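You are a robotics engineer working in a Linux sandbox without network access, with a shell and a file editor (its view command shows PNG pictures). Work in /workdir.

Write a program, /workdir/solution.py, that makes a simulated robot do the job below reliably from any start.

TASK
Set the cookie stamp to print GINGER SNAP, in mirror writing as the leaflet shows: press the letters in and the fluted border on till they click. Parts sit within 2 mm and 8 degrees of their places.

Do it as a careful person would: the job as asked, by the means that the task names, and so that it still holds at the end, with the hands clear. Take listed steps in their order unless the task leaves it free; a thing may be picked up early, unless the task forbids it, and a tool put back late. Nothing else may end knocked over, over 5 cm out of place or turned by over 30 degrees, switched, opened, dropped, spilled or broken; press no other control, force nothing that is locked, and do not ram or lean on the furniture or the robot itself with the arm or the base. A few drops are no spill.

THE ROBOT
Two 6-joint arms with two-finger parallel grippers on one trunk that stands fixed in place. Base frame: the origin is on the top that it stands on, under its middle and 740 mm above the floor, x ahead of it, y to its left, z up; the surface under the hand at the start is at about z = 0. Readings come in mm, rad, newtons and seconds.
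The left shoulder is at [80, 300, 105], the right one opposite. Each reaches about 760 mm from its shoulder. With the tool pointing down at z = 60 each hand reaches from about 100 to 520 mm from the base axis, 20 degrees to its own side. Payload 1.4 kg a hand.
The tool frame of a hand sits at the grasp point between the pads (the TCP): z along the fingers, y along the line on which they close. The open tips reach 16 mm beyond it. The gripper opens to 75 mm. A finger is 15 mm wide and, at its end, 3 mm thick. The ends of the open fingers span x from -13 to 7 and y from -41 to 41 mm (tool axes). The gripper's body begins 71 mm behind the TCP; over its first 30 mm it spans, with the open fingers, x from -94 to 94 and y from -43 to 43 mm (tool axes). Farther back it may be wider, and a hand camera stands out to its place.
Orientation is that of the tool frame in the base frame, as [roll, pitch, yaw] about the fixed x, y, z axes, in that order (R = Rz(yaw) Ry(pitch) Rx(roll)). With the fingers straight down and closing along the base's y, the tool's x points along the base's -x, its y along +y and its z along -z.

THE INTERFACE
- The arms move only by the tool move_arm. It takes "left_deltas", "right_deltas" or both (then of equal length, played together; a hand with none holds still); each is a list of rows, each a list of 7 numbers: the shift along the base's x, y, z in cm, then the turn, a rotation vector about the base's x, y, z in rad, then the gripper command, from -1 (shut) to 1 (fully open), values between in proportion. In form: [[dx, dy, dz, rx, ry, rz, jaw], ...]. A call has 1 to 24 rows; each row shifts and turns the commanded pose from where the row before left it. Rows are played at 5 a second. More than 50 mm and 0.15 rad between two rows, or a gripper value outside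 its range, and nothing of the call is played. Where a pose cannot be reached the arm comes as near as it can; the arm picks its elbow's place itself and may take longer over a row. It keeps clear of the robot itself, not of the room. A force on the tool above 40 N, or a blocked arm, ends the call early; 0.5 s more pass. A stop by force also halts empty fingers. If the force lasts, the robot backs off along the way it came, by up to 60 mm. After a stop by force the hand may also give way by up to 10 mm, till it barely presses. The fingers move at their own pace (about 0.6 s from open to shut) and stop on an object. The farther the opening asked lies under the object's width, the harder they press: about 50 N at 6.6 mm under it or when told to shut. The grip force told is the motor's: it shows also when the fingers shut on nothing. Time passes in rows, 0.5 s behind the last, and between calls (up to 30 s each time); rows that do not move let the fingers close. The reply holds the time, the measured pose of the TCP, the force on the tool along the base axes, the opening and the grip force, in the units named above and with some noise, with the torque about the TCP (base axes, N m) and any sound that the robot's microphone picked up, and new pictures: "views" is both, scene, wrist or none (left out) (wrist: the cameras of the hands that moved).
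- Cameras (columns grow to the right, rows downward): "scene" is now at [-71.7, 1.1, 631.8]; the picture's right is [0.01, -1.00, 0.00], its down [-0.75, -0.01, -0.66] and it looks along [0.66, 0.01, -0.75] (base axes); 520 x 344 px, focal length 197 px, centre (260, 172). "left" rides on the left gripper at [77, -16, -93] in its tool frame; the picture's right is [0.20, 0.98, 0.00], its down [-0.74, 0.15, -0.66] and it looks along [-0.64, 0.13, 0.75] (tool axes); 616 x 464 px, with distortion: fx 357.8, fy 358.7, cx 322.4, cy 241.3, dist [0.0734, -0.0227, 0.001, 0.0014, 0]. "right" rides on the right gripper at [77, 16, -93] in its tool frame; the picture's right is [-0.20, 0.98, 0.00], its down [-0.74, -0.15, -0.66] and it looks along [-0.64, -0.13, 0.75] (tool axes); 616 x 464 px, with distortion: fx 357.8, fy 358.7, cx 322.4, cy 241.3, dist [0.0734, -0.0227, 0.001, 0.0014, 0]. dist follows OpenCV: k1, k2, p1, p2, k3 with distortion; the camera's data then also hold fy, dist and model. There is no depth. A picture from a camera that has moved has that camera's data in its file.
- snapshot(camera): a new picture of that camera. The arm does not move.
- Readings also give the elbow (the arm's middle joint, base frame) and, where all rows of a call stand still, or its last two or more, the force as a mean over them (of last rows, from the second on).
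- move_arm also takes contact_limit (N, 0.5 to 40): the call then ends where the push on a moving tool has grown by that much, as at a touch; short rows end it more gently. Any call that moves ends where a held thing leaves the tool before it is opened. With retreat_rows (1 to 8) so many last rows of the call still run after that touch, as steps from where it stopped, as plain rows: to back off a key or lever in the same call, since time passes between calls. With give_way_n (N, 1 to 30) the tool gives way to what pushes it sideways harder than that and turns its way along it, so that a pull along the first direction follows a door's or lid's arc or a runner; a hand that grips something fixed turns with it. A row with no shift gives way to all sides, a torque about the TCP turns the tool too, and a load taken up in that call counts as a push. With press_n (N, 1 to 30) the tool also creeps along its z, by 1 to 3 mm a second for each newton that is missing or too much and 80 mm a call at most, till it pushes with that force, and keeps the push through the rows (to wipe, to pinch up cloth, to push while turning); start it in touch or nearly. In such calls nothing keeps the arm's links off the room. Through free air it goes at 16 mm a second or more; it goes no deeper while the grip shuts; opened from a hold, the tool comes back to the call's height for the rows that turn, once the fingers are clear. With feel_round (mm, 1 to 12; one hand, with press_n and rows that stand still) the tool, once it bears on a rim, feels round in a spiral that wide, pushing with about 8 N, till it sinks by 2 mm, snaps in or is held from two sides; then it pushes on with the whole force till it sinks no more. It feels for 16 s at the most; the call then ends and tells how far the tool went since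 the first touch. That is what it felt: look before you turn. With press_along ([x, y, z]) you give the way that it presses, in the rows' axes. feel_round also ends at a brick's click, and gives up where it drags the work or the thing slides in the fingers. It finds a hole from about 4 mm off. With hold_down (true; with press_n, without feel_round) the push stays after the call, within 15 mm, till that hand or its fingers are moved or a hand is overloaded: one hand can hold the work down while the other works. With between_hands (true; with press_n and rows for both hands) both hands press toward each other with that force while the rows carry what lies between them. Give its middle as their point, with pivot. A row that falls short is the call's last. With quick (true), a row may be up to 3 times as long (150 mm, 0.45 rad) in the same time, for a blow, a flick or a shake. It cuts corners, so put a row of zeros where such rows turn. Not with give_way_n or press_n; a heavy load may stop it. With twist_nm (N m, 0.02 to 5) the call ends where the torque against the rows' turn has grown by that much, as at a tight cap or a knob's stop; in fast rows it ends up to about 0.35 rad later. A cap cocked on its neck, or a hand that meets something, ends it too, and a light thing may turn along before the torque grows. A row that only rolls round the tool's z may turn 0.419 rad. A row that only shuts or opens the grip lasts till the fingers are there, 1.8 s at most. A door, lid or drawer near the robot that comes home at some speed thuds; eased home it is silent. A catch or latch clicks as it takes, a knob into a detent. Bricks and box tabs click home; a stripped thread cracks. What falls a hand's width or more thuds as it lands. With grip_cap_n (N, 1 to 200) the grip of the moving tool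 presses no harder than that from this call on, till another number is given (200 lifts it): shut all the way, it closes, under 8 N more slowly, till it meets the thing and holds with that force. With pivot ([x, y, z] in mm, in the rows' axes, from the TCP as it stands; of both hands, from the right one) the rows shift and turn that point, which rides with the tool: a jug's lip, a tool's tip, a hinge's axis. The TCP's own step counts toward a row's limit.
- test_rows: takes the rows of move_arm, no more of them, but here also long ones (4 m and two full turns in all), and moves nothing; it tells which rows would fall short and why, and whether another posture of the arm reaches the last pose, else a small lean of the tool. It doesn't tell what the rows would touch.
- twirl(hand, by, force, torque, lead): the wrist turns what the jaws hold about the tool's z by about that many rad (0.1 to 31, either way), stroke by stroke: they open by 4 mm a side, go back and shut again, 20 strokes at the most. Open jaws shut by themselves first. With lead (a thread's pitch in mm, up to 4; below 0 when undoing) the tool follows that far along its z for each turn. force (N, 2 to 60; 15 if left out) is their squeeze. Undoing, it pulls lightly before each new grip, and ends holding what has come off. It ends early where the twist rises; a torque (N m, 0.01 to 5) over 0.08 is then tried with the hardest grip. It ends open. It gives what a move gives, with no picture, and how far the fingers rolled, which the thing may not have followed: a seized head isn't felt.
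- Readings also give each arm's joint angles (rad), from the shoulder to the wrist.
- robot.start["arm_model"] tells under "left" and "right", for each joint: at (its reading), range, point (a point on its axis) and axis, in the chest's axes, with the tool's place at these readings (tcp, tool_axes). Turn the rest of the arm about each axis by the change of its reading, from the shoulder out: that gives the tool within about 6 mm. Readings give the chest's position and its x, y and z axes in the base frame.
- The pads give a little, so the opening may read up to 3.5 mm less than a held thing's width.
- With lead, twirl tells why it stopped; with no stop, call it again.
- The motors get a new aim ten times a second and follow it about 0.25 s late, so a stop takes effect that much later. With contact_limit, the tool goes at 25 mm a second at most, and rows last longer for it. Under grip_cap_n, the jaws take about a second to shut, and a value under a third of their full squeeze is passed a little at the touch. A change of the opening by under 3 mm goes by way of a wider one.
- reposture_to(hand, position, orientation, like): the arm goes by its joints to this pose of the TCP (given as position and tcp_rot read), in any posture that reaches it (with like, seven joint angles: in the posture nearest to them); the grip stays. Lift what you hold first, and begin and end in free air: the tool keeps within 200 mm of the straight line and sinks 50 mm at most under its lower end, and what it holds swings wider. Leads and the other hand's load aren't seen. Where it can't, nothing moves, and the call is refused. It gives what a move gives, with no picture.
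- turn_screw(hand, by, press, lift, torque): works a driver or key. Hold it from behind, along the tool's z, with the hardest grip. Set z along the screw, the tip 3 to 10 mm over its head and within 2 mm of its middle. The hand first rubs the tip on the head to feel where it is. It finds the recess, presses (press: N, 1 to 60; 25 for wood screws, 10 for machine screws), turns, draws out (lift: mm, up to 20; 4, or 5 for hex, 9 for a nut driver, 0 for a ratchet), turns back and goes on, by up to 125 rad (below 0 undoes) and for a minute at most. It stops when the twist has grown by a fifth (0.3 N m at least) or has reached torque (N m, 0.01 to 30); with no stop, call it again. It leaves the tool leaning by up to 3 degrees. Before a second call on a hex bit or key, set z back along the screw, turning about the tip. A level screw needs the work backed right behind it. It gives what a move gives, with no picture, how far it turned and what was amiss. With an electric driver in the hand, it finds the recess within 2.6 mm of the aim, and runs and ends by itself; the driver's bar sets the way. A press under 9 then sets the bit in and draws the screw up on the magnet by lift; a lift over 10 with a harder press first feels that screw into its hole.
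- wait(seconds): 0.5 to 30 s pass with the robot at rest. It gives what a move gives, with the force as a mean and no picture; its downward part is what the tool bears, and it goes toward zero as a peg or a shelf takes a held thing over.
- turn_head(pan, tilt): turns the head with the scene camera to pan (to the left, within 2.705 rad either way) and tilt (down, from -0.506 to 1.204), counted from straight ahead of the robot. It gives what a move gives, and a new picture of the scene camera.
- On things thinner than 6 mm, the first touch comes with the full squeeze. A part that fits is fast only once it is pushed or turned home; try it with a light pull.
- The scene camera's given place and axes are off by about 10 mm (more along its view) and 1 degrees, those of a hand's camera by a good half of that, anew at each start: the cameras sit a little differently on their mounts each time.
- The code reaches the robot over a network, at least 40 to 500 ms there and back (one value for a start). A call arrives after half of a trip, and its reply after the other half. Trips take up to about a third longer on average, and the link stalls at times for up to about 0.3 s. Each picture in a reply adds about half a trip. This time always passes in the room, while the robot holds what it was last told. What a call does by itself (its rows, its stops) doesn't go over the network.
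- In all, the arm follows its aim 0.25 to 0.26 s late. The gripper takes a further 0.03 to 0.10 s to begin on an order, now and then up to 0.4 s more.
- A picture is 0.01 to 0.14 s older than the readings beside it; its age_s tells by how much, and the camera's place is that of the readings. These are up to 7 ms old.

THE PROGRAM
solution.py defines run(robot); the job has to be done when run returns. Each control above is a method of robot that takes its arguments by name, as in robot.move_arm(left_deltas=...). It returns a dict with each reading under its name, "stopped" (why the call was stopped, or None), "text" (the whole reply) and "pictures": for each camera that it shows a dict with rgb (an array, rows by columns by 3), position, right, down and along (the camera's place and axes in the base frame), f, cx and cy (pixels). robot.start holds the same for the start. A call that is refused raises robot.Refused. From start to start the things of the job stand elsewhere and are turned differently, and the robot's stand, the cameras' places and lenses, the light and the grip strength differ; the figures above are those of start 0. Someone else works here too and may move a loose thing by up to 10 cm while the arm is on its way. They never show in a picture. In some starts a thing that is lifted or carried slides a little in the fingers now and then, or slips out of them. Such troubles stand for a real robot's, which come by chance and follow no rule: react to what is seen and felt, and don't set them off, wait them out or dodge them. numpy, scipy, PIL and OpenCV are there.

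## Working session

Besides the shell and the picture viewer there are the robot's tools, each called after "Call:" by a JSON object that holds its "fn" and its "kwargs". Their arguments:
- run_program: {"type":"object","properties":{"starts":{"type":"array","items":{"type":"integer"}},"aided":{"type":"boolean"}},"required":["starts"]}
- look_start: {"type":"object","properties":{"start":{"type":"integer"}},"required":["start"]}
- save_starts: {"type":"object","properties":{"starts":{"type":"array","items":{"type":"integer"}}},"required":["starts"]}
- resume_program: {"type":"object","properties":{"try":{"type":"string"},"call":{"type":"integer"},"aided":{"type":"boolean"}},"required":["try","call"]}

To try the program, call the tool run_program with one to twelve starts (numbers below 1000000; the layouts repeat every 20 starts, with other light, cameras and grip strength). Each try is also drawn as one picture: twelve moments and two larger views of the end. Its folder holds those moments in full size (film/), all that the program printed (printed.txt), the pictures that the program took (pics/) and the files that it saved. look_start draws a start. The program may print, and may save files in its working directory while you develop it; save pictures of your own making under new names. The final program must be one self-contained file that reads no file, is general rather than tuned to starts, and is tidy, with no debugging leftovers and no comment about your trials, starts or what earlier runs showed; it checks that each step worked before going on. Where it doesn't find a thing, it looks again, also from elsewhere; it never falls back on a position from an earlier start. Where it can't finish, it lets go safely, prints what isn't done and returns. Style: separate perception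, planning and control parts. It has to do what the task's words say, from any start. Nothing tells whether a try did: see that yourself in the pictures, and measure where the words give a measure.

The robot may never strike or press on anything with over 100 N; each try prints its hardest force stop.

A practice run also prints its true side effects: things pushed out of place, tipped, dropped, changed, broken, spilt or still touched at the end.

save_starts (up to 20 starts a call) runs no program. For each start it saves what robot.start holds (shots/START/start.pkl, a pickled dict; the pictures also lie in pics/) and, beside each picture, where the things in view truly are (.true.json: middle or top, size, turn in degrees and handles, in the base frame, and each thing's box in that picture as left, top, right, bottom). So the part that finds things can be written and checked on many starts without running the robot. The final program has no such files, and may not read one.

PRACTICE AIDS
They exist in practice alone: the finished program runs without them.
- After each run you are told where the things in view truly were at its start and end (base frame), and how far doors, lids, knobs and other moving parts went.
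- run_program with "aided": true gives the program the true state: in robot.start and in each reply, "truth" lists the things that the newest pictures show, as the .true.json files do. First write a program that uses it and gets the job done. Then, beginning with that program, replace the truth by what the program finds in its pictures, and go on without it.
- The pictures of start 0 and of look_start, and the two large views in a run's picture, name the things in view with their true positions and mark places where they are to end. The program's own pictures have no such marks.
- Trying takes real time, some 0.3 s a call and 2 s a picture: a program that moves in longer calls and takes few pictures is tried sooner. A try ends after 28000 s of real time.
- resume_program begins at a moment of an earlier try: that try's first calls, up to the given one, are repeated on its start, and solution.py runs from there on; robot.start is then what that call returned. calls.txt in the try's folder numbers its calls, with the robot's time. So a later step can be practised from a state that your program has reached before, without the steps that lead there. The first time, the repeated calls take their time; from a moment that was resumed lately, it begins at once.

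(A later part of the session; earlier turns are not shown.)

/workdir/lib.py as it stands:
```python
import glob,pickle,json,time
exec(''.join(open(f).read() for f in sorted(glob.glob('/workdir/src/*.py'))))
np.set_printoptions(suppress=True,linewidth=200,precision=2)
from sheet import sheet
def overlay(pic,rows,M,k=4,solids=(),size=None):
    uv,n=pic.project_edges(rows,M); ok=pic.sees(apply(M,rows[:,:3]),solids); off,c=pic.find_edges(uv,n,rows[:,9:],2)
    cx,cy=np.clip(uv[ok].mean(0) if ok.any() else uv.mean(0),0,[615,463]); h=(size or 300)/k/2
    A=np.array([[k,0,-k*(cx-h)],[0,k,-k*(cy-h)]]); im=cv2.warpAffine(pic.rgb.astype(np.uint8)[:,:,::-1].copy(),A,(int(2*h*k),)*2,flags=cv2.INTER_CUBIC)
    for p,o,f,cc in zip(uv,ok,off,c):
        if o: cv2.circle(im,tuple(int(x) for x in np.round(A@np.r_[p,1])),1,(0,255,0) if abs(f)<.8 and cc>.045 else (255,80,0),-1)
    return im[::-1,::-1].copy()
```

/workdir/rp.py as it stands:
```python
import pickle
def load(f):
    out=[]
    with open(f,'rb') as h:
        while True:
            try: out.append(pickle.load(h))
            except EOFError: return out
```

Call:
{"fn": "run_program", "kwargs": {"starts": [2,4,6,7,9,10,11,13,14,16,18,19], "aided": true}}

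```text
start 2: the program ran to its end; ended at 1447 s after 873 calls; force stops 0; side effects: none; picture: runs/017_start2/film.png
truly, at the start (base frame, mm): cookie stamp block middle [345.0, 90.0, 17.0], turned -90.0 degrees; letter g block middle [427.0, 404.0, 17.0], turned 139.0 degrees; letter i block middle [187.0, -253.0, 17.0], turned -102.0 degrees; letter n block middle [319.0, 227.0, 13.0], turned -76.0 degrees; letter g block middle [241.0, -161.0, 17.0], turned -46.0 degrees; letter e block middle [430.0, 147.0, 13.0], turned -84.0 degrees; letter r block middle [381.0, -44.0, 13.0], turned 79.0 degrees; letter s block middle [179.0, 121.0, 13.0], turned 89.0 degrees; letter n block middle [118.0, -92.0, 13.0], turned -95.0 degrees; letter a block middle [339.0, 291.0, 17.0], turned 47.0 degrees; letter p block middle [433.0, 30.0, 13.0], turned -179.0 degrees; fluted border middle [380.0, -200.0, 18.0], turned -86.0 degrees; border pan middle [315.0, -205.0, 6.0], turned -90.0 degrees; letter pan middle [300.0, 391.0, 6.0], turned -90.0 degrees; cookie stamp leaflet middle [587.0, 110.0, 133.0], turned -91.0 degrees
truly, at the end (base frame, mm): cookie stamp block middle [293.0, 94.0, 17.0], turned -89.0 degrees; letter g block middle [312.0, 105.0, 37.0], turned -88.0 degrees; letter i block middle [313.0, 65.0, 37.0], turned -89.0 degrees; letter n block middle [313.0, 85.0, 37.0], turned -88.0 degrees; letter g block middle [314.0, 45.0, 37.0], turned -89.0 degrees; letter e block middle [312.0, 125.0, 37.0], turned -88.0 degrees; letter r block middle [311.0, 145.0, 37.0], turned -88.0 degrees; letter s block middle [275.0, 64.0, 37.0], turned 91.0 degrees; letter n block middle [275.0, 84.0, 37.0], turned -88.0 degrees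; letter a block middle [274.0, 104.0, 37.0], turned -89.0 degrees; letter p block middle [274.0, 124.0, 37.0], turned -88.0 degrees; fluted border middle [293.0, 94.0, 36.0], turned 91.0 degrees; letter pan middle [300.0, 391.0, 6.0], turned -90.0 degrees; border pan middle [315.0, -205.0, 6.0], turned -90.0 degrees
truly, parts that move: second window handle turns from 0 (shut) to 90 (open) degrees: 0 at the start, 0 to 0 on the way, 0 at the end
The stamp is set to GINGER SNAP.
clicks 11 troubles 32 calls 873 clock 1446.7 cpu 330

start 4: the program ran to its end; ended at 651 s after 391 calls; force stops 0; side effects: none; picture: runs/017_start4/film.png
truly, at the start (base frame, mm): cookie stamp block middle [395.0, 90.0, 17.0], turned -90.0 degrees; letter g block middle [431.0, 388.0, 17.0], turned 57.0 degrees; letter i block middle [328.0, -274.0, 17.0], turned -89.0 degrees; letter n block middle [441.0, 242.0, 13.0], turned 128.0 degrees; letter g block middle [111.0, -90.0, 13.0], turned 167.0 degrees; letter e block middle [508.0, 250.0, 13.0], turned -72.0 degrees; letter r block middle [243.0, -17.0, 13.0], turned 161.0 degrees; letter s block middle [394.0, 459.0, 17.0], turned 50.0 degrees; letter n block middle [546.0, -212.0, 13.0], turned 7.0 degrees; letter a block middle [462.0, 496.0, 17.0], turned -87.0 degrees; letter p block middle [267.0, 147.0, 13.0], turned 104.0 degrees; fluted border middle [462.0, -214.0, 18.0], turned 82.0 degrees; border pan middle [365.0, -205.0, 6.0], turned -90.0 degrees; letter pan middle [351.0, 410.0, 6.0], turned -86.0 degrees; cookie stamp leaflet middle [657.0, 75.0, 133.0], turned -89.0 degrees
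truly, at the end (base frame, mm): cookie stamp block middle [395.0, 90.0, 17.0], turned -90.0 degrees; letter g block middle [414.0, 40.0, 37.0], turned -89.0 degrees; letter i block middle [414.0, 60.0, 37.0], turned -90.0 degrees; letter n block middle [414.0, 80.0, 37.0], turned 90.0 degrees; letter g block middle [414.0, 100.0, 37.0], turned -90.0 degrees; letter e block middle [414.0, 120.0, 37.0], turned -90.0 degrees; letter r block middle [414.0, 140.0, 37.0], turned -89.0 degrees; letter s block middle [376.0, 60.0, 37.0], turned -90.0 degrees; letter n block middle [376.0, 80.0, 37.0], turned 91.0 degrees; letter a block middle [376.0, 100.0, 37.0], turned -90.0 degrees; letter p block middle [376.0, 120.0, 37.0], turned -90.0 degrees; fluted border middle [395.0, 90.0, 36.0], turned 90.0 degrees; letter pan middle [351.0, 410.0, 6.0], turned -86.0 degrees; border pan middle [365.0, -205.0, 6.0], turned -90.0 degrees
truly, parts that move: second window handle turns from 0 (shut) to 90 (open) degrees: 0 at the start, 0 to 0 on the way, 0 at the end
The stamp is set to GINGER SNAP.
clicks 11 troubles 2 calls 391 clock 651.2 cpu 213

start 6: the program ran to its end; ended at 1141 s after 857 calls; force stops 0; side effects: none; picture: runs/017_start6/film.png
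truly, at the start (base frame, mm): cookie stamp block middle [395.0, 90.0, 17.0], turned -90.0 degrees; letter g block middle [416.0, 238.0, 13.0], turned -35.0 degrees; letter i block middle [337.0, -193.0, 17.0], turned -86.0 degrees; letter n block middle [449.0, 288.0, 17.0], turned 10.0 degrees; letter g block middle [210.0, 8.0, 13.0], turned -100.0 degrees; letter e block middle [559.0, 320.0, 13.0], turned -138.0 degrees; letter r block middle [228.0, -178.0, 17.0], turned -81.0 degrees; letter s block middle [382.0, 449.0, 17.0], turned 171.0 degrees; letter n block middle [482.0, 117.0, 13.0], turned 152.0 degrees; letter a block middle [176.0, 156.0, 13.0], turned 123.0 degrees; letter p block middle [472.0, 340.0, 17.0], turned 160.0 degrees; fluted border middle [421.0, -207.0, 18.0], turned -88.0 degrees; border pan middle [355.0, -210.0, 6.0], turned -92.0 degrees; letter pan middle [345.0, 395.0, 6.0], turned -91.0 degrees; cookie stamp leaflet middle [656.0, 81.0, 133.0], turned -90.0 degrees
truly, at the end (base frame, mm): cookie stamp block middle [351.0, 126.0, 17.0], turned -85.0 degrees; letter g block middle [369.0, 137.0, 37.0], turned -85.0 degrees; letter i block middle [373.0, 97.0, 37.0], turned -84.0 degrees; letter n block middle [333.0, 114.0, 37.0], turned -85.0 degrees; letter g block middle [374.0, 78.0, 37.0], turned -85.0 degrees; letter e block middle [368.0, 157.0, 37.0], turned -86.0 degrees; letter r block middle [366.0, 177.0, 37.0], turned -85.0 degrees; letter s block middle [335.0, 94.0, 37.0], turned 95.0 degrees; letter n block middle [371.0, 117.0, 37.0], turned 95.0 degrees; letter a block middle [332.0, 134.0, 37.0], turned -85.0 degrees; letter p block middle [330.0, 154.0, 37.0], turned -86.0 degrees; fluted border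 middle [351.0, 126.0, 36.0], turned -85.0 degrees; letter pan middle [345.0, 395.0, 6.0], turned -91.0 degrees; border pan middle [355.0, -210.0, 6.0], turned -92.0 degrees
truly, parts that move: second window handle turns from 0 (shut) to 90 (open) degrees: 0 at the start, 0 to 0 on the way, 0 at the end
The stamp is set to GINGER SNAP.
clicks 11 troubles 23 calls 857 clock 1140.9 cpu 294

start 7: the program ran to its end; ended at 761 s after 336 calls; force stops 0; side effects: none; picture: runs/017_start7/film.png
truly, at the start (base frame, mm): cookie stamp block middle [345.0, 40.0, 17.0], turned -90.0 degrees; letter g block middle [337.0, 395.0, 17.0], turned 174.0 degrees; letter n block middle [395.0, 375.0, 17.0], turned 139.0 degrees; letter g block middle [446.0, -124.0, 13.0], turned 29.0 degrees; letter e block middle [207.0, 98.0, 13.0], turned 29.0 degrees; letter r block middle [225.0, -190.0, 17.0], turned 44.0 degrees; letter s block middle [331.0, 350.0, 17.0], turned -8.0 degrees; letter n block middle [474.0, 53.0, 13.0], turned 52.0 degrees; letter a block middle [405.0, 425.0, 17.0], turned -59.0 degrees; letter p block middle [432.0, 79.0, 13.0], turned 26.0 degrees; fluted border middle [363.0, -254.0, 18.0], turned 9.0 degrees; border pan middle [329.0, -295.0, 6.0], turned -95.0 degrees; letter pan middle [293.0, 324.0, 6.0], turned -92.0 degrees; cookie stamp leaflet middle [607.0, 20.0, 133.0], turned -89.0 degrees
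truly, at the end (base frame, mm): cookie stamp block middle [345.0, 40.0, 17.0], turned -90.0 degrees; letter g block middle [364.0, 50.0, 37.0], turned -90.0 degrees; letter i block middle [140.0, -334.0, 13.0], turned 60.0 degrees; letter n block middle [364.0, 30.0, 37.0], turned 90.0 degrees; letter g block middle [364.0, -10.0, 37.0], turned -90.0 degrees; letter e block middle [364.0, 70.0, 37.0], turned -90.0 degrees; letter r block middle [364.0, 90.0, 37.0], turned -90.0 degrees; letter s block middle [326.0, 10.0, 37.0], turned -90.0 degrees; letter n block middle [326.0, 30.0, 37.0], turned -89.0 degrees; letter a block middle [326.0, 50.0, 37.0], turned -90.0 degrees; letter p block middle [326.0, 70.0, 37.0], turned -90.0 degrees; fluted border middle [363.0, -254.0, 18.0], turned 9.0 degrees; letter pan middle [293.0, 324.0, 6.0], turned -92.0 degrees; border pan middle [329.0, -295.0, 6.0], turned -95.0 degrees
Not done: the letters I are not in their sockets; the border is not on.
clicks 9 troubles 2 calls 336 clock 760.6 cpu 212

start 9: the program ran to its end; ended at 826 s after 447 calls; force stops 0; side effects: none; picture: runs/017_start9/film.png
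truly, at the start (base frame, mm): cookie stamp block middle [345.0, -10.0, 17.0], turned -90.0 degrees; letter g block middle [389.0, 377.0, 17.0], turned 121.0 degrees; letter i block middle [487.0, -215.0, 13.0], turned 125.0 degrees; letter n block middle [250.0, 106.0, 13.0], turned -120.0 degrees; letter e block middle [376.0, 333.0, 17.0], turned -107.0 degrees; letter r block middle [248.0, -270.0, 17.0], turned 41.0 degrees; letter s block middle [448.0, 270.0, 17.0], turned -5.0 degrees; letter n block middle [95.0, -159.0, 13.0], turned 113.0 degrees; letter a block middle [462.0, -26.0, 13.0], turned -21.0 degrees; letter p block middle [485.0, 177.0, 13.0], turned -129.0 degrees; fluted border middle [367.0, -306.0, 18.0], turned -87.0 degrees; letter pan middle [315.0, 285.0, 6.0], turned -90.0 degrees; border pan middle [302.0, -310.0, 6.0], turned -91.0 degrees; cookie stamp leaflet middle [619.0, -25.0, 133.0], turned -89.0 degrees
truly, at the end (base frame, mm): cookie stamp block middle [345.0, -10.0, 17.0], turned -90.0 degrees; letter g block middle [364.0, 0.0, 37.0], turned -90.0 degrees; letter i block middle [364.0, -40.0, 37.0], turned -90.0 degrees; letter n block middle [364.0, -20.0, 37.0], turned -90.0 degrees; letter g block middle [364.0, -60.0, 37.0], turned -90.0 degrees; letter e block middle [364.0, 20.0, 37.0], turned -91.0 degrees; letter r block middle [364.0, 40.0, 37.0], turned -90.0 degrees; letter s block middle [326.0, -40.0, 37.0], turned -90.0 degrees; letter n block middle [326.0, -20.0, 37.0], turned -90.0 degrees; letter a block middle [326.0, 0.0, 37.0], turned -89.0 degrees; letter p block middle [326.0, 20.0, 37.0], turned -90.0 degrees; fluted border middle [345.0, -10.0, 36.0], turned -90.0 degrees; border pan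 middle [302.0, -310.0, 6.0], turned -91.0 degrees; letter pan middle [315.0, 285.0, 6.0], turned -90.0 degrees
truly, parts that move: second window handle turns from 0 (shut) to 90 (open) degrees: 0 at the start, 0 to 0 on the way, 0 at the end
The stamp is set to GINGER SNAP.
clicks 11 troubles 2 calls 447 clock 826.0 cpu 281

start 10: the program ran to its end; ended at 918 s after 595 calls; force stops 0; side effects: none; picture: runs/017_start10/film.png
truly, at the start (base frame, mm): cookie stamp block middle [345.0, 90.0, 17.0], turned -90.0 degrees; letter g block middle [459.0, 204.0, 13.0], turned 88.0 degrees; letter i block middle [345.0, -58.0, 13.0], turned -67.0 degrees; letter n block middle [339.0, 383.0, 17.0], turned 44.0 degrees; letter g block middle [138.0, -118.0, 13.0], turned -170.0 degrees; letter e block middle [452.0, 432.0, 17.0], turned -42.0 degrees; letter r block middle [480.0, 25.0, 13.0], turned -118.0 degrees; letter s block middle [435.0, 384.0, 17.0], turned 114.0 degrees; letter n block middle [383.0, -100.0, 17.0], turned -62.0 degrees; letter a block middle [395.0, 283.0, 17.0], turned 82.0 degrees; letter p block middle [255.0, 209.0, 13.0], turned -167.0 degrees; fluted border middle [380.0, -200.0, 18.0], turned -86.0 degrees; letter pan middle [317.0, 390.0, 6.0], turned -91.0 degrees; border pan middle [315.0, -205.0, 6.0], turned -90.0 degrees; cookie stamp leaflet middle [610.0, 87.0, 133.0], turned -89.0 degrees
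truly, at the end (base frame, mm): cookie stamp block middle [345.0, 90.0, 17.0], turned -90.0 degrees; letter g block middle [364.0, 40.0, 37.0], turned -90.0 degrees; letter i block middle [364.0, 60.0, 37.0], turned -89.0 degrees; letter n block middle [364.0, 80.0, 37.0], turned -89.0 degrees; letter g block middle [364.0, 100.0, 37.0], turned -89.0 degrees; letter e block middle [364.0, 120.0, 37.0], turned -90.0 degrees; letter r block middle [364.0, 140.0, 37.0], turned -89.0 degrees; letter s block middle [326.0, 60.0, 37.0], turned 91.0 degrees; letter n block middle [326.0, 80.0, 37.0], turned 90.0 degrees; letter a block middle [326.0, 100.0, 37.0], turned -90.0 degrees; letter p block middle [326.0, 120.0, 37.0], turned -91.0 degrees; fluted border middle [345.0, 90.0, 36.0], turned 90.0 degrees; letter pan middle [318.0, 390.0, 6.0], turned -91.0 degrees; border pan middle [315.0, -204.0, 6.0], turned -90.0 degrees
The stamp is set to GINGER SNAP.
clicks 11 troubles 13 calls 595 clock 917.9 cpu 227

start 11: the program ran to its end; ended at 1245 s after 824 calls; force stops 0; side effects: none; picture: runs/017_start11/film.png
truly, at the start (base frame, mm): cookie stamp block middle [345.0, -110.0, 17.0], turned -90.0 degrees; letter g block middle [384.0, 39.0, 13.0], turned 91.0 degrees; letter i block middle [122.0, -447.0, 13.0], turned -119.0 degrees; letter n block middle [462.0, -12.0, 13.0], turned 72.0 degrees; letter e block middle [425.0, 211.0, 17.0], turned 66.0 degrees; letter r block middle [474.0, -90.0, 13.0], turned -66.0 degrees; letter s block middle [380.0, 204.0, 17.0], turned -89.0 degrees; letter n block middle [235.0, -356.0, 17.0], turned 158.0 degrees; letter a block middle [340.0, 124.0, 17.0], turned -157.0 degrees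; letter p block middle [150.0, 17.0, 13.0], turned -106.0 degrees; fluted border middle [376.0, -455.0, 18.0], turned -177.0 degrees; letter pan middle [318.0, 205.0, 6.0], turned -90.0 degrees; border pan middle [337.0, -414.0, 6.0], turned -87.0 degrees; cookie stamp leaflet middle [611.0, -113.0, 133.0], turned -89.0 degrees
truly, at the end (base frame, mm): cookie stamp block middle [349.0, -108.0, 17.0], turned -91.0 degrees; letter g block middle [367.0, -158.0, 37.0], turned -91.0 degrees; letter i block middle [367.0, -138.0, 37.0], turned 89.0 degrees; letter n block middle [368.0, -118.0, 37.0], turned 89.0 degrees; letter g block middle [368.0, -98.0, 37.0], turned -90.0 degrees; letter e block middle [368.0, -78.0, 37.0], turned -90.0 degrees; letter r block middle [368.0, -58.0, 37.0], turned -91.0 degrees; letter s block middle [329.0, -138.0, 37.0], turned -90.0 degrees; letter n block middle [330.0, -118.0, 37.0], turned -90.0 degrees; letter a block middle [330.0, -98.0, 37.0], turned -91.0 degrees; letter p block middle [330.0, -78.0, 37.0], turned -91.0 degrees; fluted border middle [349.0, -108.0, 36.0], turned -90.0 degrees; border pan middle [337.0, -414.0, 6.0], turned -87.0 degrees; letter pan middle [318.0, 205.0, 6.0], turned -90.0 degrees
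truly, parts that move: second window handle turns from 0 (shut) to 90 (open) degrees: 0 at the start, 0 to 0 on the way, 0 at the end
The stamp is set to GINGER SNAP.
clicks 11 troubles 22 calls 824 clock 1244.9 cpu 330

start 13: the program ran to its end; ended at 1487 s after 1101 calls; force stops 0; side effects: stamp border is still touched; picture: runs/017_start13/film.png
truly, at the start (base frame, mm): cookie stamp block middle [345.0, 140.0, 17.0], turned -90.0 degrees; letter i block middle [184.0, -170.0, 17.0], turned 73.0 degrees; letter n block middle [422.0, 285.0, 13.0], turned -174.0 degrees; letter g block middle [237.0, -60.0, 17.0], turned 58.0 degrees; letter e block middle [453.0, 143.0, 13.0], turned 159.0 degrees; letter r block middle [408.0, 18.0, 13.0], turned 114.0 degrees; letter s block middle [432.0, 438.0, 17.0], turned 109.0 degrees; letter n block middle [437.0, 65.0, 13.0], turned 133.0 degrees; letter a block middle [442.0, 529.0, 17.0], turned 81.0 degrees; letter p block middle [410.0, 343.0, 17.0], turned -178.0 degrees; fluted border middle [315.0, -189.0, 18.0], turned -103.0 degrees; letter pan middle [315.0, 435.0, 6.0], turned -90.0 degrees; border pan middle [315.0, -155.0, 6.0], turned -90.0 degrees; cookie stamp leaflet middle [592.0, 140.0, 133.0], turned -87.0 degrees
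truly, at the end (base frame, mm): cookie stamp block middle [345.0, 140.0, 17.0], turned -90.0 degrees; letter g block middle [364.0, 90.0, 37.0], turned -90.0 degrees; letter i block middle [364.0, 110.0, 37.0], turned 90.0 degrees; letter n block middle [326.0, 130.0, 37.0], turned 90.0 degrees; letter g block middle [364.0, 150.0, 37.0], turned -90.0 degrees; letter e block middle [364.0, 170.0, 37.0], turned -90.0 degrees; letter r block middle [364.0, 190.0, 37.0], turned -89.0 degrees; letter s block middle [326.0, 110.0, 37.0], turned 91.0 degrees; letter n block middle [364.0, 130.0, 37.0], turned 90.0 degrees; letter a block middle [326.0, 150.0, 37.0], turned -90.0 degrees; letter p block middle [326.0, 170.0, 37.0], turned -90.0 degrees; fluted border middle [345.0, 139.0, 66.0], turned -90.0 degrees; border pan middle [315.0, -155.0, 6.0], turned -90.0 degrees; cookie stamp leaflet middle [593.0, 140.0, 133.0], turned -87.0 degrees; letter pan middle [315.0, 435.0, 6.0], turned -90.0 degrees
  try: r = fn(*a, **k)
             ~~^^^^^^^^^
  File "solution.py", line 1929, in insert
    self.line_up(lambda: seat @ self.grip, (33, 28), (23, 19, 15))
    ~~~~~~~~~~~~^^^^^^^^^^^^^^^^^^^^^^^^^^^^^^^^^^^^^^^^^^^^^^^^^^
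  File "solution.py", line 2117, in wrapped
    try: r = fn(*a, **k)
             ~~^^^^^^^^^
  File "solution.py", line 1917, in line_up
    self.look(may_slide=False)
    ~~~~~~~~~^^^^^^^^^^^^^^^^^
  File "solution.py", line 1679, in look
    picture = self.picture = self.arm.picture(self.arm.snapshot())
                                              ~~~~~~~~~~~~~~~~~^^
  File "solution.py", line 1536, in snapshot
    data = self.robot.snapshot(camera=self.side)['pictures'][self.side]
           ~~~~~~~~~~~~~~~~~~~^^^^^^^^^^^^^^^^^^
  File "solution.py", line 2168, in call
    if _S['call'] > _CAP: raise _Cap()
                          ^^^^^^^^^^^^
<run_path>._Cap

clicks 10 troubles 47 calls 1101 clock 1487.4 cpu 359

start 14: the program ran to its end; ended at 748 s after 370 calls; force stops 0; side effects: none; picture: runs/017_start14/film.png
truly, at the start (base frame, mm): cookie stamp block middle [345.0, -10.0, 17.0], turned -90.0 degrees; letter g block middle [219.0, 58.0, 13.0], turned -175.0 degrees; letter i block middle [196.0, -296.0, 17.0], turned 114.0 degrees; letter n block middle [324.0, 386.0, 17.0], turned 124.0 degrees; letter g block middle [302.0, -262.0, 17.0], turned -4.0 degrees; letter e block middle [509.0, 271.0, 13.0], turned -62.0 degrees; letter r block middle [247.0, -365.0, 17.0], turned -54.0 degrees; letter s block middle [353.0, 114.0, 13.0], turned 64.0 degrees; letter n block middle [433.0, -133.0, 13.0], turned -125.0 degrees; letter a block middle [465.0, -23.0, 13.0], turned -169.0 degrees; letter p block middle [417.0, 225.0, 17.0], turned 100.0 degrees; fluted border middle [370.0, -286.0, 18.0], turned -83.0 degrees; border pan middle [305.0, -294.0, 6.0], turned -87.0 degrees; letter pan middle [304.0, 297.0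, 6.0], turned -89.0 degrees; cookie stamp leaflet middle [593.0, -62.0, 133.0], turned -91.0 degrees
truly, at the end (base frame, mm): cookie stamp block middle [345.0, -10.0, 17.0], turned -90.0 degrees; letter g block middle [364.0, -60.0, 37.0], turned -90.0 degrees; letter i block middle [364.0, -40.0, 37.0], turned -90.0 degrees; letter n block middle [364.0, -20.0, 37.0], turned 90.0 degrees; letter g block middle [364.0, 0.0, 37.0], turned -90.0 degrees; letter e block middle [364.0, 20.0, 37.0], turned -89.0 degrees; letter r block middle [364.0, 40.0, 37.0], turned -90.0 degrees; letter s block middle [326.0, -40.0, 37.0], turned -90.0 degrees; letter n block middle [326.0, -20.0, 37.0], turned -90.0 degrees; letter a block middle [326.0, 0.0, 37.0], turned -91.0 degrees; letter p block middle [326.0, 20.0, 37.0], turned -91.0 degrees; fluted border middle [345.0, -10.0, 36.0], turned -90.0 degrees; letter pan middle [304.0, 296.0, 6.0], turned -89.0 degrees; border pan middle [305.0, -294.0, 6.0], turned -87.0 degrees
truly, parts that move: second window handle turns from 0 (shut) to 90 (open) degrees: 0 at the start, 0 to 0 on the way, 0 at the end
The stamp is set to GINGER SNAP.
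clicks 11 troubles 0 calls 370 clock 747.6 cpu 183

start 16: the program ran to its end; ended at 796 s after 401 calls; force stops 0; side effects: none; picture: runs/017_start16/film.png
truly, at the start (base frame, mm): cookie stamp block middle [395.0, -160.0, 17.0], turned -90.0 degrees; letter g block middle [534.0, 172.0, 8.0], turned -176.0 degrees; letter n block middle [400.0, 239.0, 17.0], turned -69.0 degrees; letter g block middle [235.0, -513.0, 17.0], turned -53.0 degrees; letter e block middle [390.0, 56.0, 17.0], turned 160.0 degrees; letter r block middle [220.0, -244.0, 13.0], turned 100.0 degrees; letter s block middle [392.0, 134.0, 17.0], turned 6.0 degrees; letter n block middle [161.0, -534.0, 13.0], turned -143.0 degrees; letter a block middle [467.0, 246.0, 17.0], turned -41.0 degrees; letter p block middle [244.0, -119.0, 13.0], turned 103.0 degrees; fluted border middle [432.0, -472.0, 18.0], turned -90.0 degrees; letter pan middle [355.0, 135.0, 6.0], turned -85.0 degrees; border pan middle [367.0, -473.0, 6.0], turned -94.0 degrees; cookie stamp leaflet middle [656.0, -239.0, 133.0], turned -94.0 degrees
truly, at the end (base frame, mm): cookie stamp block middle [395.0, -160.0, 17.0], turned -90.0 degrees; letter g block middle [414.0, -150.0, 37.0], turned -90.0 degrees; letter i block middle [414.0, -190.0, 37.0], turned 90.0 degrees; letter n block middle [376.0, -170.0, 37.0], turned -90.0 degrees; letter g block middle [414.0, -210.0, 37.0], turned -90.0 degrees; letter e block middle [414.0, -130.0, 37.0], turned -90.0 degrees; letter r block middle [414.0, -110.0, 37.0], turned -90.0 degrees; letter s block middle [376.0, -190.0, 37.0], turned 91.0 degrees; letter n block middle [414.0, -170.0, 37.0], turned 90.0 degrees; letter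 a block middle [376.0, -150.0, 37.0], turned -91.0 degrees; letter p block middle [376.0, -130.0, 37.0], turned -90.0 degrees; fluted border middle [395.0, -160.0, 36.0], turned -90.0 degrees; border pan middle [367.0, -473.0, 6.0], turned -94.0 degrees; letter pan middle [355.0, 135.0, 6.0], turned -85.0 degrees
The stamp is set to GINGER SNAP.
clicks 11 troubles 1 calls 401 clock 795.6 cpu 251

start 18: the program ran to its end; ended at 620 s after 344 calls; force stops 0; side effects: none; picture: runs/017_start18/film.png
truly, at the start (base frame, mm): cookie stamp block middle [395.0, -60.0, 17.0], turned -90.0 degrees; letter g block middle [429.0, 155.0, 17.0], turned 62.0 degrees; letter i block middle [260.0, -355.0, 17.0], turned -67.0 degrees; letter n block middle [539.0, 285.0, 13.0], turned -122.0 degrees; letter g block middle [482.0, -91.0, 13.0], turned -38.0 degrees; letter e block middle [476.0, 0.0, 13.0], turned 160.0 degrees; letter s block middle [477.0, 110.0, 13.0], turned -3.0 degrees; letter n block middle [236.0, -289.0, 17.0], turned 86.0 degrees; letter a block middle [242.0, 59.0, 13.0], turned -57.0 degrees; letter p block middle [509.0, 169.0, 17.0], turned -71.0 degrees; fluted border middle [425.0, -382.0, 18.0], turned -111.0 degrees; letter pan middle [360.0, 238.0, 6.0], turned -80.0 degrees; border pan middle [363.0, -360.0, 6.0], turned -90.0 degrees; cookie stamp leaflet middle [662.0, -63.0, 133.0], turned -88.0 degrees
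truly, at the end (base frame, mm): cookie stamp block middle [395.0, -60.0, 17.0], turned -90.0 degrees; letter g block middle [414.0, -50.0, 37.0], turned -90.0 degrees; letter i block middle [414.0, -90.0, 37.0], turned 90.0 degrees; letter n block middle [376.0, -70.0, 37.0], turned 90.0 degrees; letter g block middle [414.0, -110.0, 37.0], turned -90.0 degrees; letter e block middle [414.0, -30.0, 37.0], turned -90.0 degrees; letter r block middle [414.0, -10.0, 37.0], turned -90.0 degrees; letter s block middle [376.0, -90.0, 37.0], turned -90.0 degrees; letter n block middle [414.0, -70.0, 37.0], turned 90.0 degrees; letter a block middle [376.0, -50.0, 37.0], turned -91.0 degrees; letter p block middle [376.0, -30.0, 37.0], turned -89.0 degrees; fluted border middle [395.0, -60.0, 36.0], turned -90.0 degrees; border pan middle [363.0, -360.0, 6.0], turned -90.0 degrees; letter pan middle [360.0, 238.0, 6.0], turned -80.0 degrees
The stamp is set to GINGER SNAP.
clicks 11 troubles 1 calls 344 clock 620.1 cpu 211

start 19: the program ran to its end; ended at 801 s after 390 calls; force stops 0; side effects: none; picture: runs/017_start19/film.png
truly, at the start (base frame, mm): cookie stamp block middle [345.0, 140.0, 17.0], turned -90.0 degrees; letter i block middle [351.0, -65.0, 17.0], turned 33.0 degrees; letter n block middle [541.0, 370.0, 13.0], turned 2.0 degrees; letter g block middle [198.0, -127.0, 17.0], turned 77.0 degrees; letter e block middle [368.0, 287.0, 13.0], turned -118.0 degrees; letter r block middle [188.0, -209.0, 17.0], turned -38.0 degrees; letter s block middle [430.0, 204.0, 13.0], turned 164.0 degrees; letter n block middle [404.0, 7.0, 13.0], turned 97.0 degrees; letter a block middle [588.0, 386.0, 13.0], turned 152.0 degrees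; letter p block middle [383.0, 350.0, 17.0], turned -163.0 degrees; fluted border middle [385.0, -168.0, 18.0], turned -91.0 degrees; border pan middle [320.0, -167.0, 6.0], turned -95.0 degrees; letter pan middle [315.0, 435.0, 6.0], turned -90.0 degrees; cookie stamp leaflet middle [605.0, 29.0, 133.0], turned -91.0 degrees
truly, at the end (base frame, mm): cookie stamp block middle [345.0, 140.0, 17.0], turned -90.0 degrees; letter g block middle [364.0, 90.0, 37.0], turned -90.0 degrees; letter i block middle [364.0, 110.0, 37.0], turned 90.0 degrees; letter n block middle [326.0, 130.0, 37.0], turned -90.0 degrees; letter g block middle [364.0, 150.0, 37.0], turned -90.0 degrees; letter e block middle [364.0, 170.0, 37.0], turned -89.0 degrees; letter r block middle [364.0, 190.0, 37.0], turned -90.0 degrees; letter s block middle [326.0, 110.0, 37.0], turned 91.0 degrees; letter n block middle [364.0, 130.0, 37.0], turned 90.0 degrees; letter a block middle [326.0, 150.0, 37.0], turned -89.0 degrees; letter p block middle [326.0, 170.0, 37.0], turned -90.0 degrees; fluted border middle [345.0, 140.0, 36.0], turned -90.0 degrees; letter pan middle [315.0, 435.0, 6.0], turned -90.0 degrees; border pan middle [320.0, -167.0, 6.0], turned -95.0 degrees
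truly, parts that move: second window handle turns from 0 (shut) to 90 (open) degrees: 0 at the start, 0 to 0 on the way, 0 at the end
The stamp is set to GINGER SNAP.
clicks 11 troubles 0 calls 390 clock 800.5 cpu 193
```

```bash
cd /workdir; cp -r runs/017_* keep/; rm -rf keep/016_start{5,12,17}/pics; for s in 2 6 7 10 11 13; do echo == $s; grep -E "TROUBLE|forget|unseat| press |install [A-Zb]|light|pop" runs/017_start$s/log.txt | sed 's/  */ /g' | awk '{ $2=""; print }' | cut -c1-60 | tr '\n' ';' | sed 's/TROUBLE/T/g; s/  */ /g' | cut -c1-2600; echo; done
```

```text
== 2
81 install G (19.0,-50.0,-10.0 h-90 l0) 0;104 <- install True;104 install I (19.0,-30.0,-10.0 h-90 l0) 1;128 <- install True;128 install N (19.0,-10.0,-10.0 h-90 l0) 2;153 <- install True;153 install G (19.0,10.0,-10.0 h-90 l0) 3;178 <- install True;178 install E (19.0,30.0,-10.0 h-90 l0) 4;201 <- install True;201 install R (19.0,50.0,-10.0 h-90 l0) 5;203 T it lies otherwise than thought;248 <- install True;248 install S (-19.0,-30.0,-10.0 h-90 l0) 6;273 <- install True;273 install N (-19.0,-10.0,-10.0 h-90 l0) 7;276 forget N(102.1,-94.5,-0.1 h84 l1) -> None;276 T it is not where it was;292 T the stamp is not where it was;306 <- install True;306 install A (-19.0,10.0,-10.0 h-90 l0) 8;331 <- install True;331 install P (-19.0,30.0,-10.0 h-90 l0) 9;348 T the stamp or the part has moved;362 <- install True;366 install border (0.0,0.0,-12.0 h0 l0) border;386 light border placing, so that the two-finger press is p;388 T it does not go in;399 light border placing, so that the two-finger press is p;401 T it does not go in;412 light border placing, so that the two-finger press is p;414 T it does not go in;425 light border placing, so that the two-finger press is p;427 T it does not go in;438 forget border(126.5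,-59.9,4.5 h122 l4) -> None;438 T it is not where it was;465 T the stamp is not where it was;475 light border placing, so that the two-finger press is p;477 T it does not go in;488 light border placing, so that the two-finger press is p;490 T it does not go in;501 light border placing, so that the two-finger press is p;503 T it does not go in;529 light border placing, so that the two-finger press is p;531 T it does not go in;541 light border placing, so that the two-finger press is p;543 T it does not go in;554 light border placing, so that the two-finger press is p;556 T it does not go in;566 light border placing, so that the two-finger press is p;568 T it does not go in;576 <- install False;576 install border (0.0,0.0,-12.0 h0 l0) border;594 light border placing, so that the two-finger press is p;596 T it does not go in;606 light border placing, so that the two-finger press is p;608 T it does not go in;639 light border placing, so that the two-finger press is p;641 T it does not go in;651 light border placing, so that the two-finger press is p;653 T it does not go in;681 light border placing, so that the two-finger press is p;683 T it does not go in;694 light border placing, so that the two-finger press is p;696 T it does not go in;708 light border placing, so that the two-finger press is p;710 T it does not go in;722 light border placing, so that the two

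== 6
63 install G (19.0,-50.0,-10.0 h-90 l0) 0;84 <- install True;84 install I (19.0,-30.0,-10.0 h-90 l0) 1;107 <- install True;107 install N (19.0,-10.0,-10.0 h-90 l0) 2;129 ** move_arm ['snap, pop'] ([367.2, 115.6, 51.2], [1.2, ;129 hear snap, pop [370.4 117.3 35.9] -> None;133 <- install True;133 press 2 12;148 press 1 12;161 install G (19.0,10.0,-10.0 h-90 l0) 3;182 <- install True;182 install E (19.0,30.0,-10.0 h-90 l0) 4;221 <- install True;221 install R (19.0,50.0,-10.0 h-90 l0) 5;240 ** move_arm ['it sank and bears again, or is held from ;240 hear pop, snap [366.3 174.4 39.1] -> None;246 <- install True;246 press 5 12;261 press 4 12;274 install S (-19.0,-30.0,-10.0 h-90 l0) 6;296 <- install True;296 install N (-19.0,-10.0,-10.0 h-90 l0) 7;318 <- install True;318 install A (-19.0,10.0,-10.0 h-90 l0) 8;340 <- install True;340 install P (-19.0,30.0,-10.0 h-90 l0) 9;368 T the hand does not come to rest over the stamp;387 T the hand does not come to rest over the stamp;417 <- install True;419 install border (0.0,0.0,-12.0 h0 l0) border;442 light border placing, so that the two-finger press is p;444 T it does not go in;455 light border placing, so that the two-finger press is p;457 T it does not go in;467 light border placing, so that the two-finger press is p;469 T it does not go in;479 light border placing, so that the two-finger press is p;481 T it does not go in;511 light border placing, so that the two-finger press is p;513 T it does not go in;524 light border placing, so that the two-finger press is p;526 T it does not go in;537 light border placing, so that the two-finger press is p;539 T it does not go in;571 light border placing, so that the two-finger press is p;573 T it does not go in;584 light border placing, so that the two-finger press is p;586 T it does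 not go in;596 light border placing, so that the two-finger press is p;598 T it does not go in;617 light border placing, so that the two-finger press is p;619 T it does not go in;630 light border placing, so that the two-finger press is p;632 T it does not go in;643 light border placing, so that the two-finger press is p;645 T it does not go in;655 <- install False;655 install border (0.0,0.0,-12.0 h0 l0) border;674 light border placing, so that the two-finger press is p;676 T it does not go in;687 light border placing, so that the two-finger press is p;689 T it does not go in;700 light border placing, so that the two-finger press is p;702 T it does not go in;732 light border placing, so that the two-finger press is p;734 T it does not go in;762 light border placing, so that the two-finger pres

== 7
54 install G (19.0,-50.0,-10.0 h-90 l0) 0;73 forget G(209.2,2.0,0.6 h150 l1) -> None;73 forget G(209.2,2.0,0.6 h150 l1) -> None;73 T it is not where it was;113 <- install True;113 install I (19.0,-30.0,-10.0 h-90 l0) 1;113 <- install False;113 install N (19.0,-10.0,-10.0 h-90 l0) 2;138 <- install True;138 install G (19.0,10.0,-10.0 h-90 l0) 3;163 <- install True;163 install E (19.0,30.0,-10.0 h-90 l0) 4;186 <- install True;186 install R (19.0,50.0,-10.0 h-90 l0) 5;225 <- install True;225 install S (-19.0,-30.0,-10.0 h-90 l0) 6;247 <- install True;247 install N (-19.0,-10.0,-10.0 h-90 l0) 7;268 <- install True;268 install A (-19.0,10.0,-10.0 h-90 l0) 8;278 T the stamp or the part has moved;291 <- install True;291 install P (-19.0,30.0,-10.0 h-90 l0) 9;314 <- install True;318 install I (19.0,-30.0,-10.0 h-90 l0) 1;318 <- install False;322 install I (19.0,-30.0,-10.0 h-90 l0) 1;322 <- install False;326 install I (19.0,-30.0,-10.0 h-90 l0) 1;326 <- install False;

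== 10
59 install G (19.0,-50.0,-10.0 h-90 l0) 0;86 <- install True;86 install I (19.0,-30.0,-10.0 h-90 l0) 1;110 <- install True;110 install N (19.0,-10.0,-10.0 h-90 l0) 2;134 <- install True;134 install G (19.0,10.0,-10.0 h-90 l0) 3;161 <- install True;161 install E (19.0,30.0,-10.0 h-90 l0) 4;186 <- install True;186 install R (19.0,50.0,-10.0 h-90 l0) 5;218 <- install True;218 install S (-19.0,-30.0,-10.0 h-90 l0) 6;241 <- install True;241 install N (-19.0,-10.0,-10.0 h-90 l0) 7;265 <- install True;265 install A (-19.0,10.0,-10.0 h-90 l0) 8;289 <- install True;289 install P (-19.0,30.0,-10.0 h-90 l0) 9;311 <- install True;313 install border (0.0,0.0,-12.0 h0 l0) border;333 light border placing, so that the two-finger press is p;335 T it does not go in;345 light border placing, so that the two-finger press is p;347 T it does not go in;357 light border placing, so that the two-finger press is p;359 T it does not go in;385 light border placing, so that the two-finger press is p;387 T it does not go in;398 light border placing, so that the two-finger press is p;400 T it does not go in;411 light border placing, so that the two-finger press is p;413 T it does not go in;444 light border placing, so that the two-finger press is p;446 T it does not go in;456 light border placing, so that the two-finger press is p;458 T it does not go in;469 light border placing, so that the two-finger press is p;471 T it does not go in;482 light border placing, so that the two-finger press is p;484 T it does not go in;495 light border placing, so that the two-finger press is p;497 T it does not go in;528 light border placing, so that the two-finger press is p;530 T it does not go in;541 light border placing, so that the two-finger press is p;543 T it does not go in;555 <- install False;555 install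 border (0.0,0.0,-12.0 h0 l0) border;576 light border placing, so that the two-finger press is p;578 light border placing, so that the two-finger press is p;582 <- install True;582 press border 12;

== 11
83 install G (19.0,-50.0,-10.0 h-90 l0) 0;108 <- install True;108 install I (19.0,-30.0,-10.0 h-90 l0) 1;134 <- install True;134 install N (19.0,-10.0,-10.0 h-90 l0) 2;155 <- install True;155 install G (19.0,10.0,-10.0 h-90 l0) 3;178 <- install True;178 install E (19.0,30.0,-10.0 h-90 l0) 4;200 <- install True;200 install R (19.0,50.0,-10.0 h-90 l0) 5;238 forget R(208.7,0.0,22.5 h30 l70) -> None;240 forget ?(203.1,-1.2,12.1 h11 l90) -> None;240 T it is not where it was;246 forget ?(201.6,-1.7,12.0 h11 l90) -> None;246 T it is not where it was;272 T the fingers do not get round it;276 T it lies otherwise than thought;338 <- install True;338 install S (-19.0,-30.0,-10.0 h-90 l0) 6;371 <- install True;371 install N (-19.0,-10.0,-10.0 h-90 l0) 7;393 <- install True;393 install A (-19.0,10.0,-10.0 h-90 l0) 8;434 <- install True;434 install P (-19.0,30.0,-10.0 h-90 l0) 9;456 <- install True;462 install border (0.0,0.0,-12.0 h0 l0) border;483 light border placing, so that the two-finger press is p;485 T it does not go in;495 light border placing, so that the two-finger press is p;497 T it does not go in;507 light border placing, so that the two-finger press is p;509 T it does not go in;519 light border placing, so that the two-finger press is p;521 T it does not go in;550 light border placing, so that the two-finger press is p;552 T it does not go in;562 light border placing, so that the two-finger press is p;564 T it does not go in;574 light border placing, so that the two-finger press is p;576 T it does not go in;587 light border placing, so that the two-finger press is p;589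 T it does not go in;620 light border placing, so that the two-finger press is p;622 T it does not go in;633 light border placing, so that the two-finger press is p;635 T it does not go in;645 light border placing, so that the two-finger press is p;647 T it does not go in;657 light border placing, so that the two-finger press is p;659 T it does not go in;690 light border placing, so that the two-finger press is p;692 T it does not go in;705 <- install False;705 install border (0.0,0.0,-12.0 h0 l0) border;726 light border placing, so that the two-finger press is p;728 T it does not go in;738 light border placing, so that the two-finger press is p;740 T it does not go in;750 light border placing, so that the two-finger press is p;752 T it does not go in;762 light border placing, so that the two-finger press is p;764 T it does not go in;791 light border placing, so that the two-finger press is p;793 T it does not go in;804 light border placing, so that the two-finger press is p;806 light bor

== 13
58 install G (19.0,-50.0,-10.0 h-90 l0) 0;82 <- install True;82 install I (19.0,-30.0,-10.0 h-90 l0) 1;107 <- install True;107 install N (19.0,-10.0,-10.0 h-90 l0) 2;132 <- install True;132 install G (19.0,10.0,-10.0 h-90 l0) 3;156 <- install True;156 install E (19.0,30.0,-10.0 h-90 l0) 4;162 T the fingers do not get round it;185 <- install True;185 install R (19.0,50.0,-10.0 h-90 l0) 5;208 <- install True;208 install S (-19.0,-30.0,-10.0 h-90 l0) 6;233 <- install True;233 install N (-19.0,-10.0,-10.0 h-90 l0) 7;256 <- install True;256 install A (-19.0,10.0,-10.0 h-90 l0) 8;287 <- install True;287 install P (-19.0,30.0,-10.0 h-90 l0) 9;309 <- install True;313 install border (0.0,0.0,-12.0 h0 l0) border;332 light border placing, so that the two-finger press is p;334 T it does not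 go in;345 light border placing, so that the two-finger press is p;347 T it does not go in;357 light border placing, so that the two-finger press is p;359 T it does not go in;370 light border placing, so that the two-finger press is p;372 T it does not go in;402 light border placing, so that the two-finger press is p;404 T it does not go in;414 light border placing, so that the two-finger press is p;416 T it does not go in;426 light border placing, so that the two-finger press is p;428 T it does not go in;457 light border placing, so that the two-finger press is p;459 T it does not go in;469 light border placing, so that the two-finger press is p;471 T it does not go in;481 light border placing, so that the two-finger press is p;483 T it does not go in;494 light border placing, so that the two-finger press is p;496 T it does not go in;522 light border placing, so that the two-finger press is p;524 T it does not go in;534 light border placing, so that the two-finger press is p;536 T it does not go in;544 <- install False;544 install border (0.0,0.0,-12.0 h0 l0) border;561 light border placing, so that the two-finger press is p;563 T it does not go in;573 light border placing, so that the two-finger press is p;575 T it does not go in;586 light border placing, so that the two-finger press is p;588 T it does not go in;598 light border placing, so that the two-finger press is p;600 T it does not go in;626 light border placing, so that the two-finger press is p;628 T it does not go in;639 light border placing, so that the two-finger press is p;641 T it does not go in;651 light border placing, so that the two-finger press is p;653 T it does not go in;664 light border placing, so that the two-finger press is p;666 T it does not go in;676 light border placing, so that the two-finger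 press 
```

```bash
cd /workdir; cp devwrap_plain.py devwrap.py; for s in 2 6 10 11; do echo == $s; awk '/ press border/{f=1} f' keep/017_start$s/log.txt | grep -E "\*\*|push|lower|offset|check_border|TROUBLE| press" | sed 's/  */ /g' | cut -c1-150; done; grep -E "choose_pick|I\(" keep/017_start7/log.txt | sed 's/  */ /g' | cut -c1-200 | head -20; cat lay.py; ls shots/7 shots/7/pics; cat rl.py
```

```text
== 2
 854 1410 press border 12
 859 1425 TROUBLE the stamp is not where it was
 863 1432 lower (31, 22) err [1.3 0.2 0.2] True
 867 1436 lower (15, 10, 6) err [0.3 1.1 0.2] True
 869 1438 lower [4.5] err [0.9 0.1 0.3] True
 870 1440 ** move_arm ['snap'] ([293.7, 95.6, 65.1], [0.1, 1.3, 19.8], 71.6) 12
 870 1440 push 12 -> None
== 6
 842 1116 press border 12
 847 1129 lower (31, 22) err [1.1 0.8 0.3] True
 851 1132 lower (15, 10, 6) err [1.1 0.1 0.2] True
 853 1134 lower [4.5] err [0.9 1.6 0.3] True
 854 1135 ** move_arm ['snap'] ([347.2, 119.4, 63.6], [2.2, -2.2, 19.7], 71.9) 12
 854 1135 push 12 -> None
== 10
 582 899 press border 12
 586 906 lower (31, 22) err [1.1 0.7 0.2] True
 590 910 lower (15, 10, 6) err [0.4 0.3 0.3] True
 592 912 ** move_arm ['snap'] ([341.7, 79.5, 64.9], [2.3, -3.3, 21.7], 71.8) 12
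 592 912 push 12 -> None
== 11
 810 1221 press border 12
 815 1233 lower (31, 22) err [0.3 0.2 0.2] True
 819 1236 lower (15, 10, 6) err [0.3 0.4 0. ] True
 821 1238 ** move_arm ['snap'] ([352.3, -114.8, 65.1], [2.8, 0.6, 19.0], 71.6) 12
 821 1238 push 12 -> None
 49 147 SEE#49 nostamp bo(357,-259|0.0) I(134,-338|1.0) | known ENPGRbI 1.3s
 54 163 choose_pick -> Pick 8.6 right G(441.6,-129.5,1.4 h29 l1) (440.3,-130.1,16.4 tilt1)
 54 163 choose_pick -> Pick 8.6 left G(335.5,397.0,4.5 h173 l0) (334.0,397.1,19.5 tilt0)
 70 194 choose_pick -> Pick 9.9 right G(441.6,-129.5,1.4 h29 l1) (440.3,-130.1,16.4 tilt1)
 70 194 choose_pick -> Pick 1.9 right G(209.2,2.0,0.6 h150 l1) (208.7,2.5,16.0 tilt5)
 74 212 choose_pick -> Pick 11.6 right G(441.6,-129.5,1.4 h29 l1) (440.3,-130.1,16.4 tilt1)
 90 242 choose_pick -> Pick 2.2 left G(210.2,0.9,0.7 h0 l1) (209.6,1.0,16.1 tilt5)
 113 296 choose_pick -> Pick inf None I(133.5,-337.9,3.1 h59 l1) False
 113 296 choose_pick -> Pick 3.2 left N(470.0,50.6,-1.5 h52 l1) (470.2,50.9,14.3 tilt9)
 113 296 choose_pick -> Pick 1.8 left N(395.6,375.1,4.8 h138 l0) (395.0,375.6,20.2 tilt5)
 138 341 choose_pick -> Pick 6.3 right G(150.6,22.9,0.3 h148 l1) (150.8,22.9,16.0 tilt10)
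 163 398 choose_pick -> Pick 1.3 left E(204.8,97.5,0.6 h29 l1) (205.1,97.7,16.4 tilt9)
 186 448 choose_pick -> Pick 10.1 right R(220.2,-193.4,5.3 h44 l1) (221.1,-194.7,20.3 tilt1)
 203 486 choose_pick -> Pick 2.0 left R(190.0,-1.3,0.4 h31 l1) (190.1,-1.0,16.2 tilt10)
 225 535 choose_pick -> Pick 2.4 left S(330.9,352.1,5.5 h-9 l1) (330.2,352.1,20.9 tilt5)
 247 581 choose_pick -> Pick 4.4 left N(476.2,48.2,-1.9 h50 l0) (476.3,48.2,13.9 tilt10)
 268 625 choose_pick -> Pick 2.2 left A(406.4,425.6,6.2 h-60 l0) (406.0,426.3,21.6 tilt5)
 291 668 choose_pick -> Pick 2.3 left P(430.7,77.5,0.8 h25 l0) (430.1,77.3,16.2 tilt5)
 318 721 choose_pick -> Pick inf None I(133.5,-337.9,3.1 h59 l1) False
 322 729 choose_pick -> Pick inf None I(133.5,-337.9,3.1 h59 l1) False
import json,glob,numpy as np
def layout(s):
    T={}
    for k in [s]+[s+20,s+40]:
        for f in glob.glob(f'shots/{k}/pics/*.true.json'):
            for t in json.load(open(f))['things']:
                T.setdefault((t['name'],round(t['centre'][0]/6),round(t['centre'][1]/6)),t)
    out=[]
    for t in T.values():
        if not any(u['name']==t['name'] and np.hypot(u['centre'][0]-t['centre'][0],u['centre'][1]-t['centre'][1])<10 for u in out): out.append(t)
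    return out
if __name__=='__main__':
  for s in range(20):
    L=layout(s); g=lambda n:[t for t in L if n in t['name']][0]
    let=[t for t in L if t['name'].startswith('letter') and 'block' in t['name']]; P=np.array([t['centre'][:2] for t in let])
    D=np.linalg.norm(P[:,None]-P[None],axis=2)+999*np.eye(len(P))
    def bd(t,h):
        a=np.radians(t['yaw']); q=np.abs((P-t['centre'][:2])@np.array([[np.cos(a),-np.sin(a)],[np.sin(a),np.cos(a)]]))-h; return int(np.where(q.max(1)<0,q.max(1),np.linalg.norm(np.maximum(q,0),axis=1)).min())
    f=lambda t:'%d,%d,%d'%(t['centre'][0],t['centre'][1],t['yaw'])
    r=np.hypot(P[:,0]-60,np.abs(P[:,1])-300)
    print(s,len(let),'st',f(g('stamp block')),'bo',f(g('fluted')),'lf',f(g('leaflet')),'| gaps let',int(D.min()),'bo',bd(g('fluted'),[70,39]),'st',bd(g('stamp block'),[80,50]),'lf',bd(g('leaflet'),[210,96]),'r',int(r.min()),int(r.max()),'x',P[:,0].min(),P[:,0].max())
shots/7:
pics
start.pkl

shots/7/pics:
000_left.json
000_left.png
000_left.true.json
000_right.json
000_right.png
000_right.true.json
000_scene.json
000_scene.png
000_scene.true.json
from lib import *
from rp import load
from PIL import Image
import os,sys
_c={}
def rundir(r): return r if '/' in r else sorted(glob.glob(f'/workdir/keep/{r}*') or glob.glob(f'/workdir/runs/{r}*'),key=len)[0]
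def looks(r):
    if r not in _c: _c[r]={s['call']:s for s in load(rundir(r)+'/looks.pkl')}
    return _c[r]
def files(r):
    if (r,'f') not in _c:
        fs=sorted((f for f in glob.glob(rundir(r)+'/pics/*.png') if 'scene' not in f and '/000_' not in f),key=lambda f:int(os.path.basename(f).split('_')[0]))
        mine=[x[2]['_call'] for x in load(rundir(r)+'/replies.pkl')[1:] if x[0]=='snapshot']
        _c[r,'f']=dict(zip(mine,fs))
    return _c[r,'f']
def data(r,call,side=None):
    f=files(r)[call]; d=json.load(open(f[:-3]+'json')); d['rgb']=np.array(Image.open(f).convert('RGB')); return d
def state(r,call):
    s=looks(r)[call]; p=Picture(data(r,call,s['side']),s['camera'],s['solids'])
    W=World(s['leaflet'],s['stamp'],s.get('sides',(700,700))); W.framed=s.get('framed',False); W.filled=set(s['filled']); W.parts=[Part(*x) for x in s['parts']]; W.leaflet_doubt=0
    return p,W,(Part(*s['held']) if s['held'] else None),s
def P(m): return '(%.1f,%.1f,%.1f h%.0f l%.0f)' % (*m[:3, 3], heading(m), lean(m))
def raw(r,calls,cols=3,scale=1,out='tmp/a.png'):
    ims=[]
    for c in calls:
        im=np.ascontiguousarray(data(r,c)['rgb'][::-1,::-1,::-1]); im=cv2.resize(im,None,fx=scale,fy=scale,interpolation=cv2.INTER_AREA); cv2.putText(im,str(c),(5,20),0,.7,(0,255,0),2); ims.append(im)
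    tile(ims,cols,out)
def tile(ims,cols=3,out='tmp/a.png'):
    ims=list(ims)
    while len(ims)%cols: ims.append(ims[0]*0)
    cv2.imwrite('/workdir/'+out,np.vstack([np.hstack(ims[i:i+cols]) for i in range(0,len(ims),cols)]))
if __name__=='__main__':
    raw(sys.argv[1],list(map(int,sys.argv[2:])),3 if len(sys.argv)>6 else 2,.75 if len(sys.argv)>6 else 1)
```

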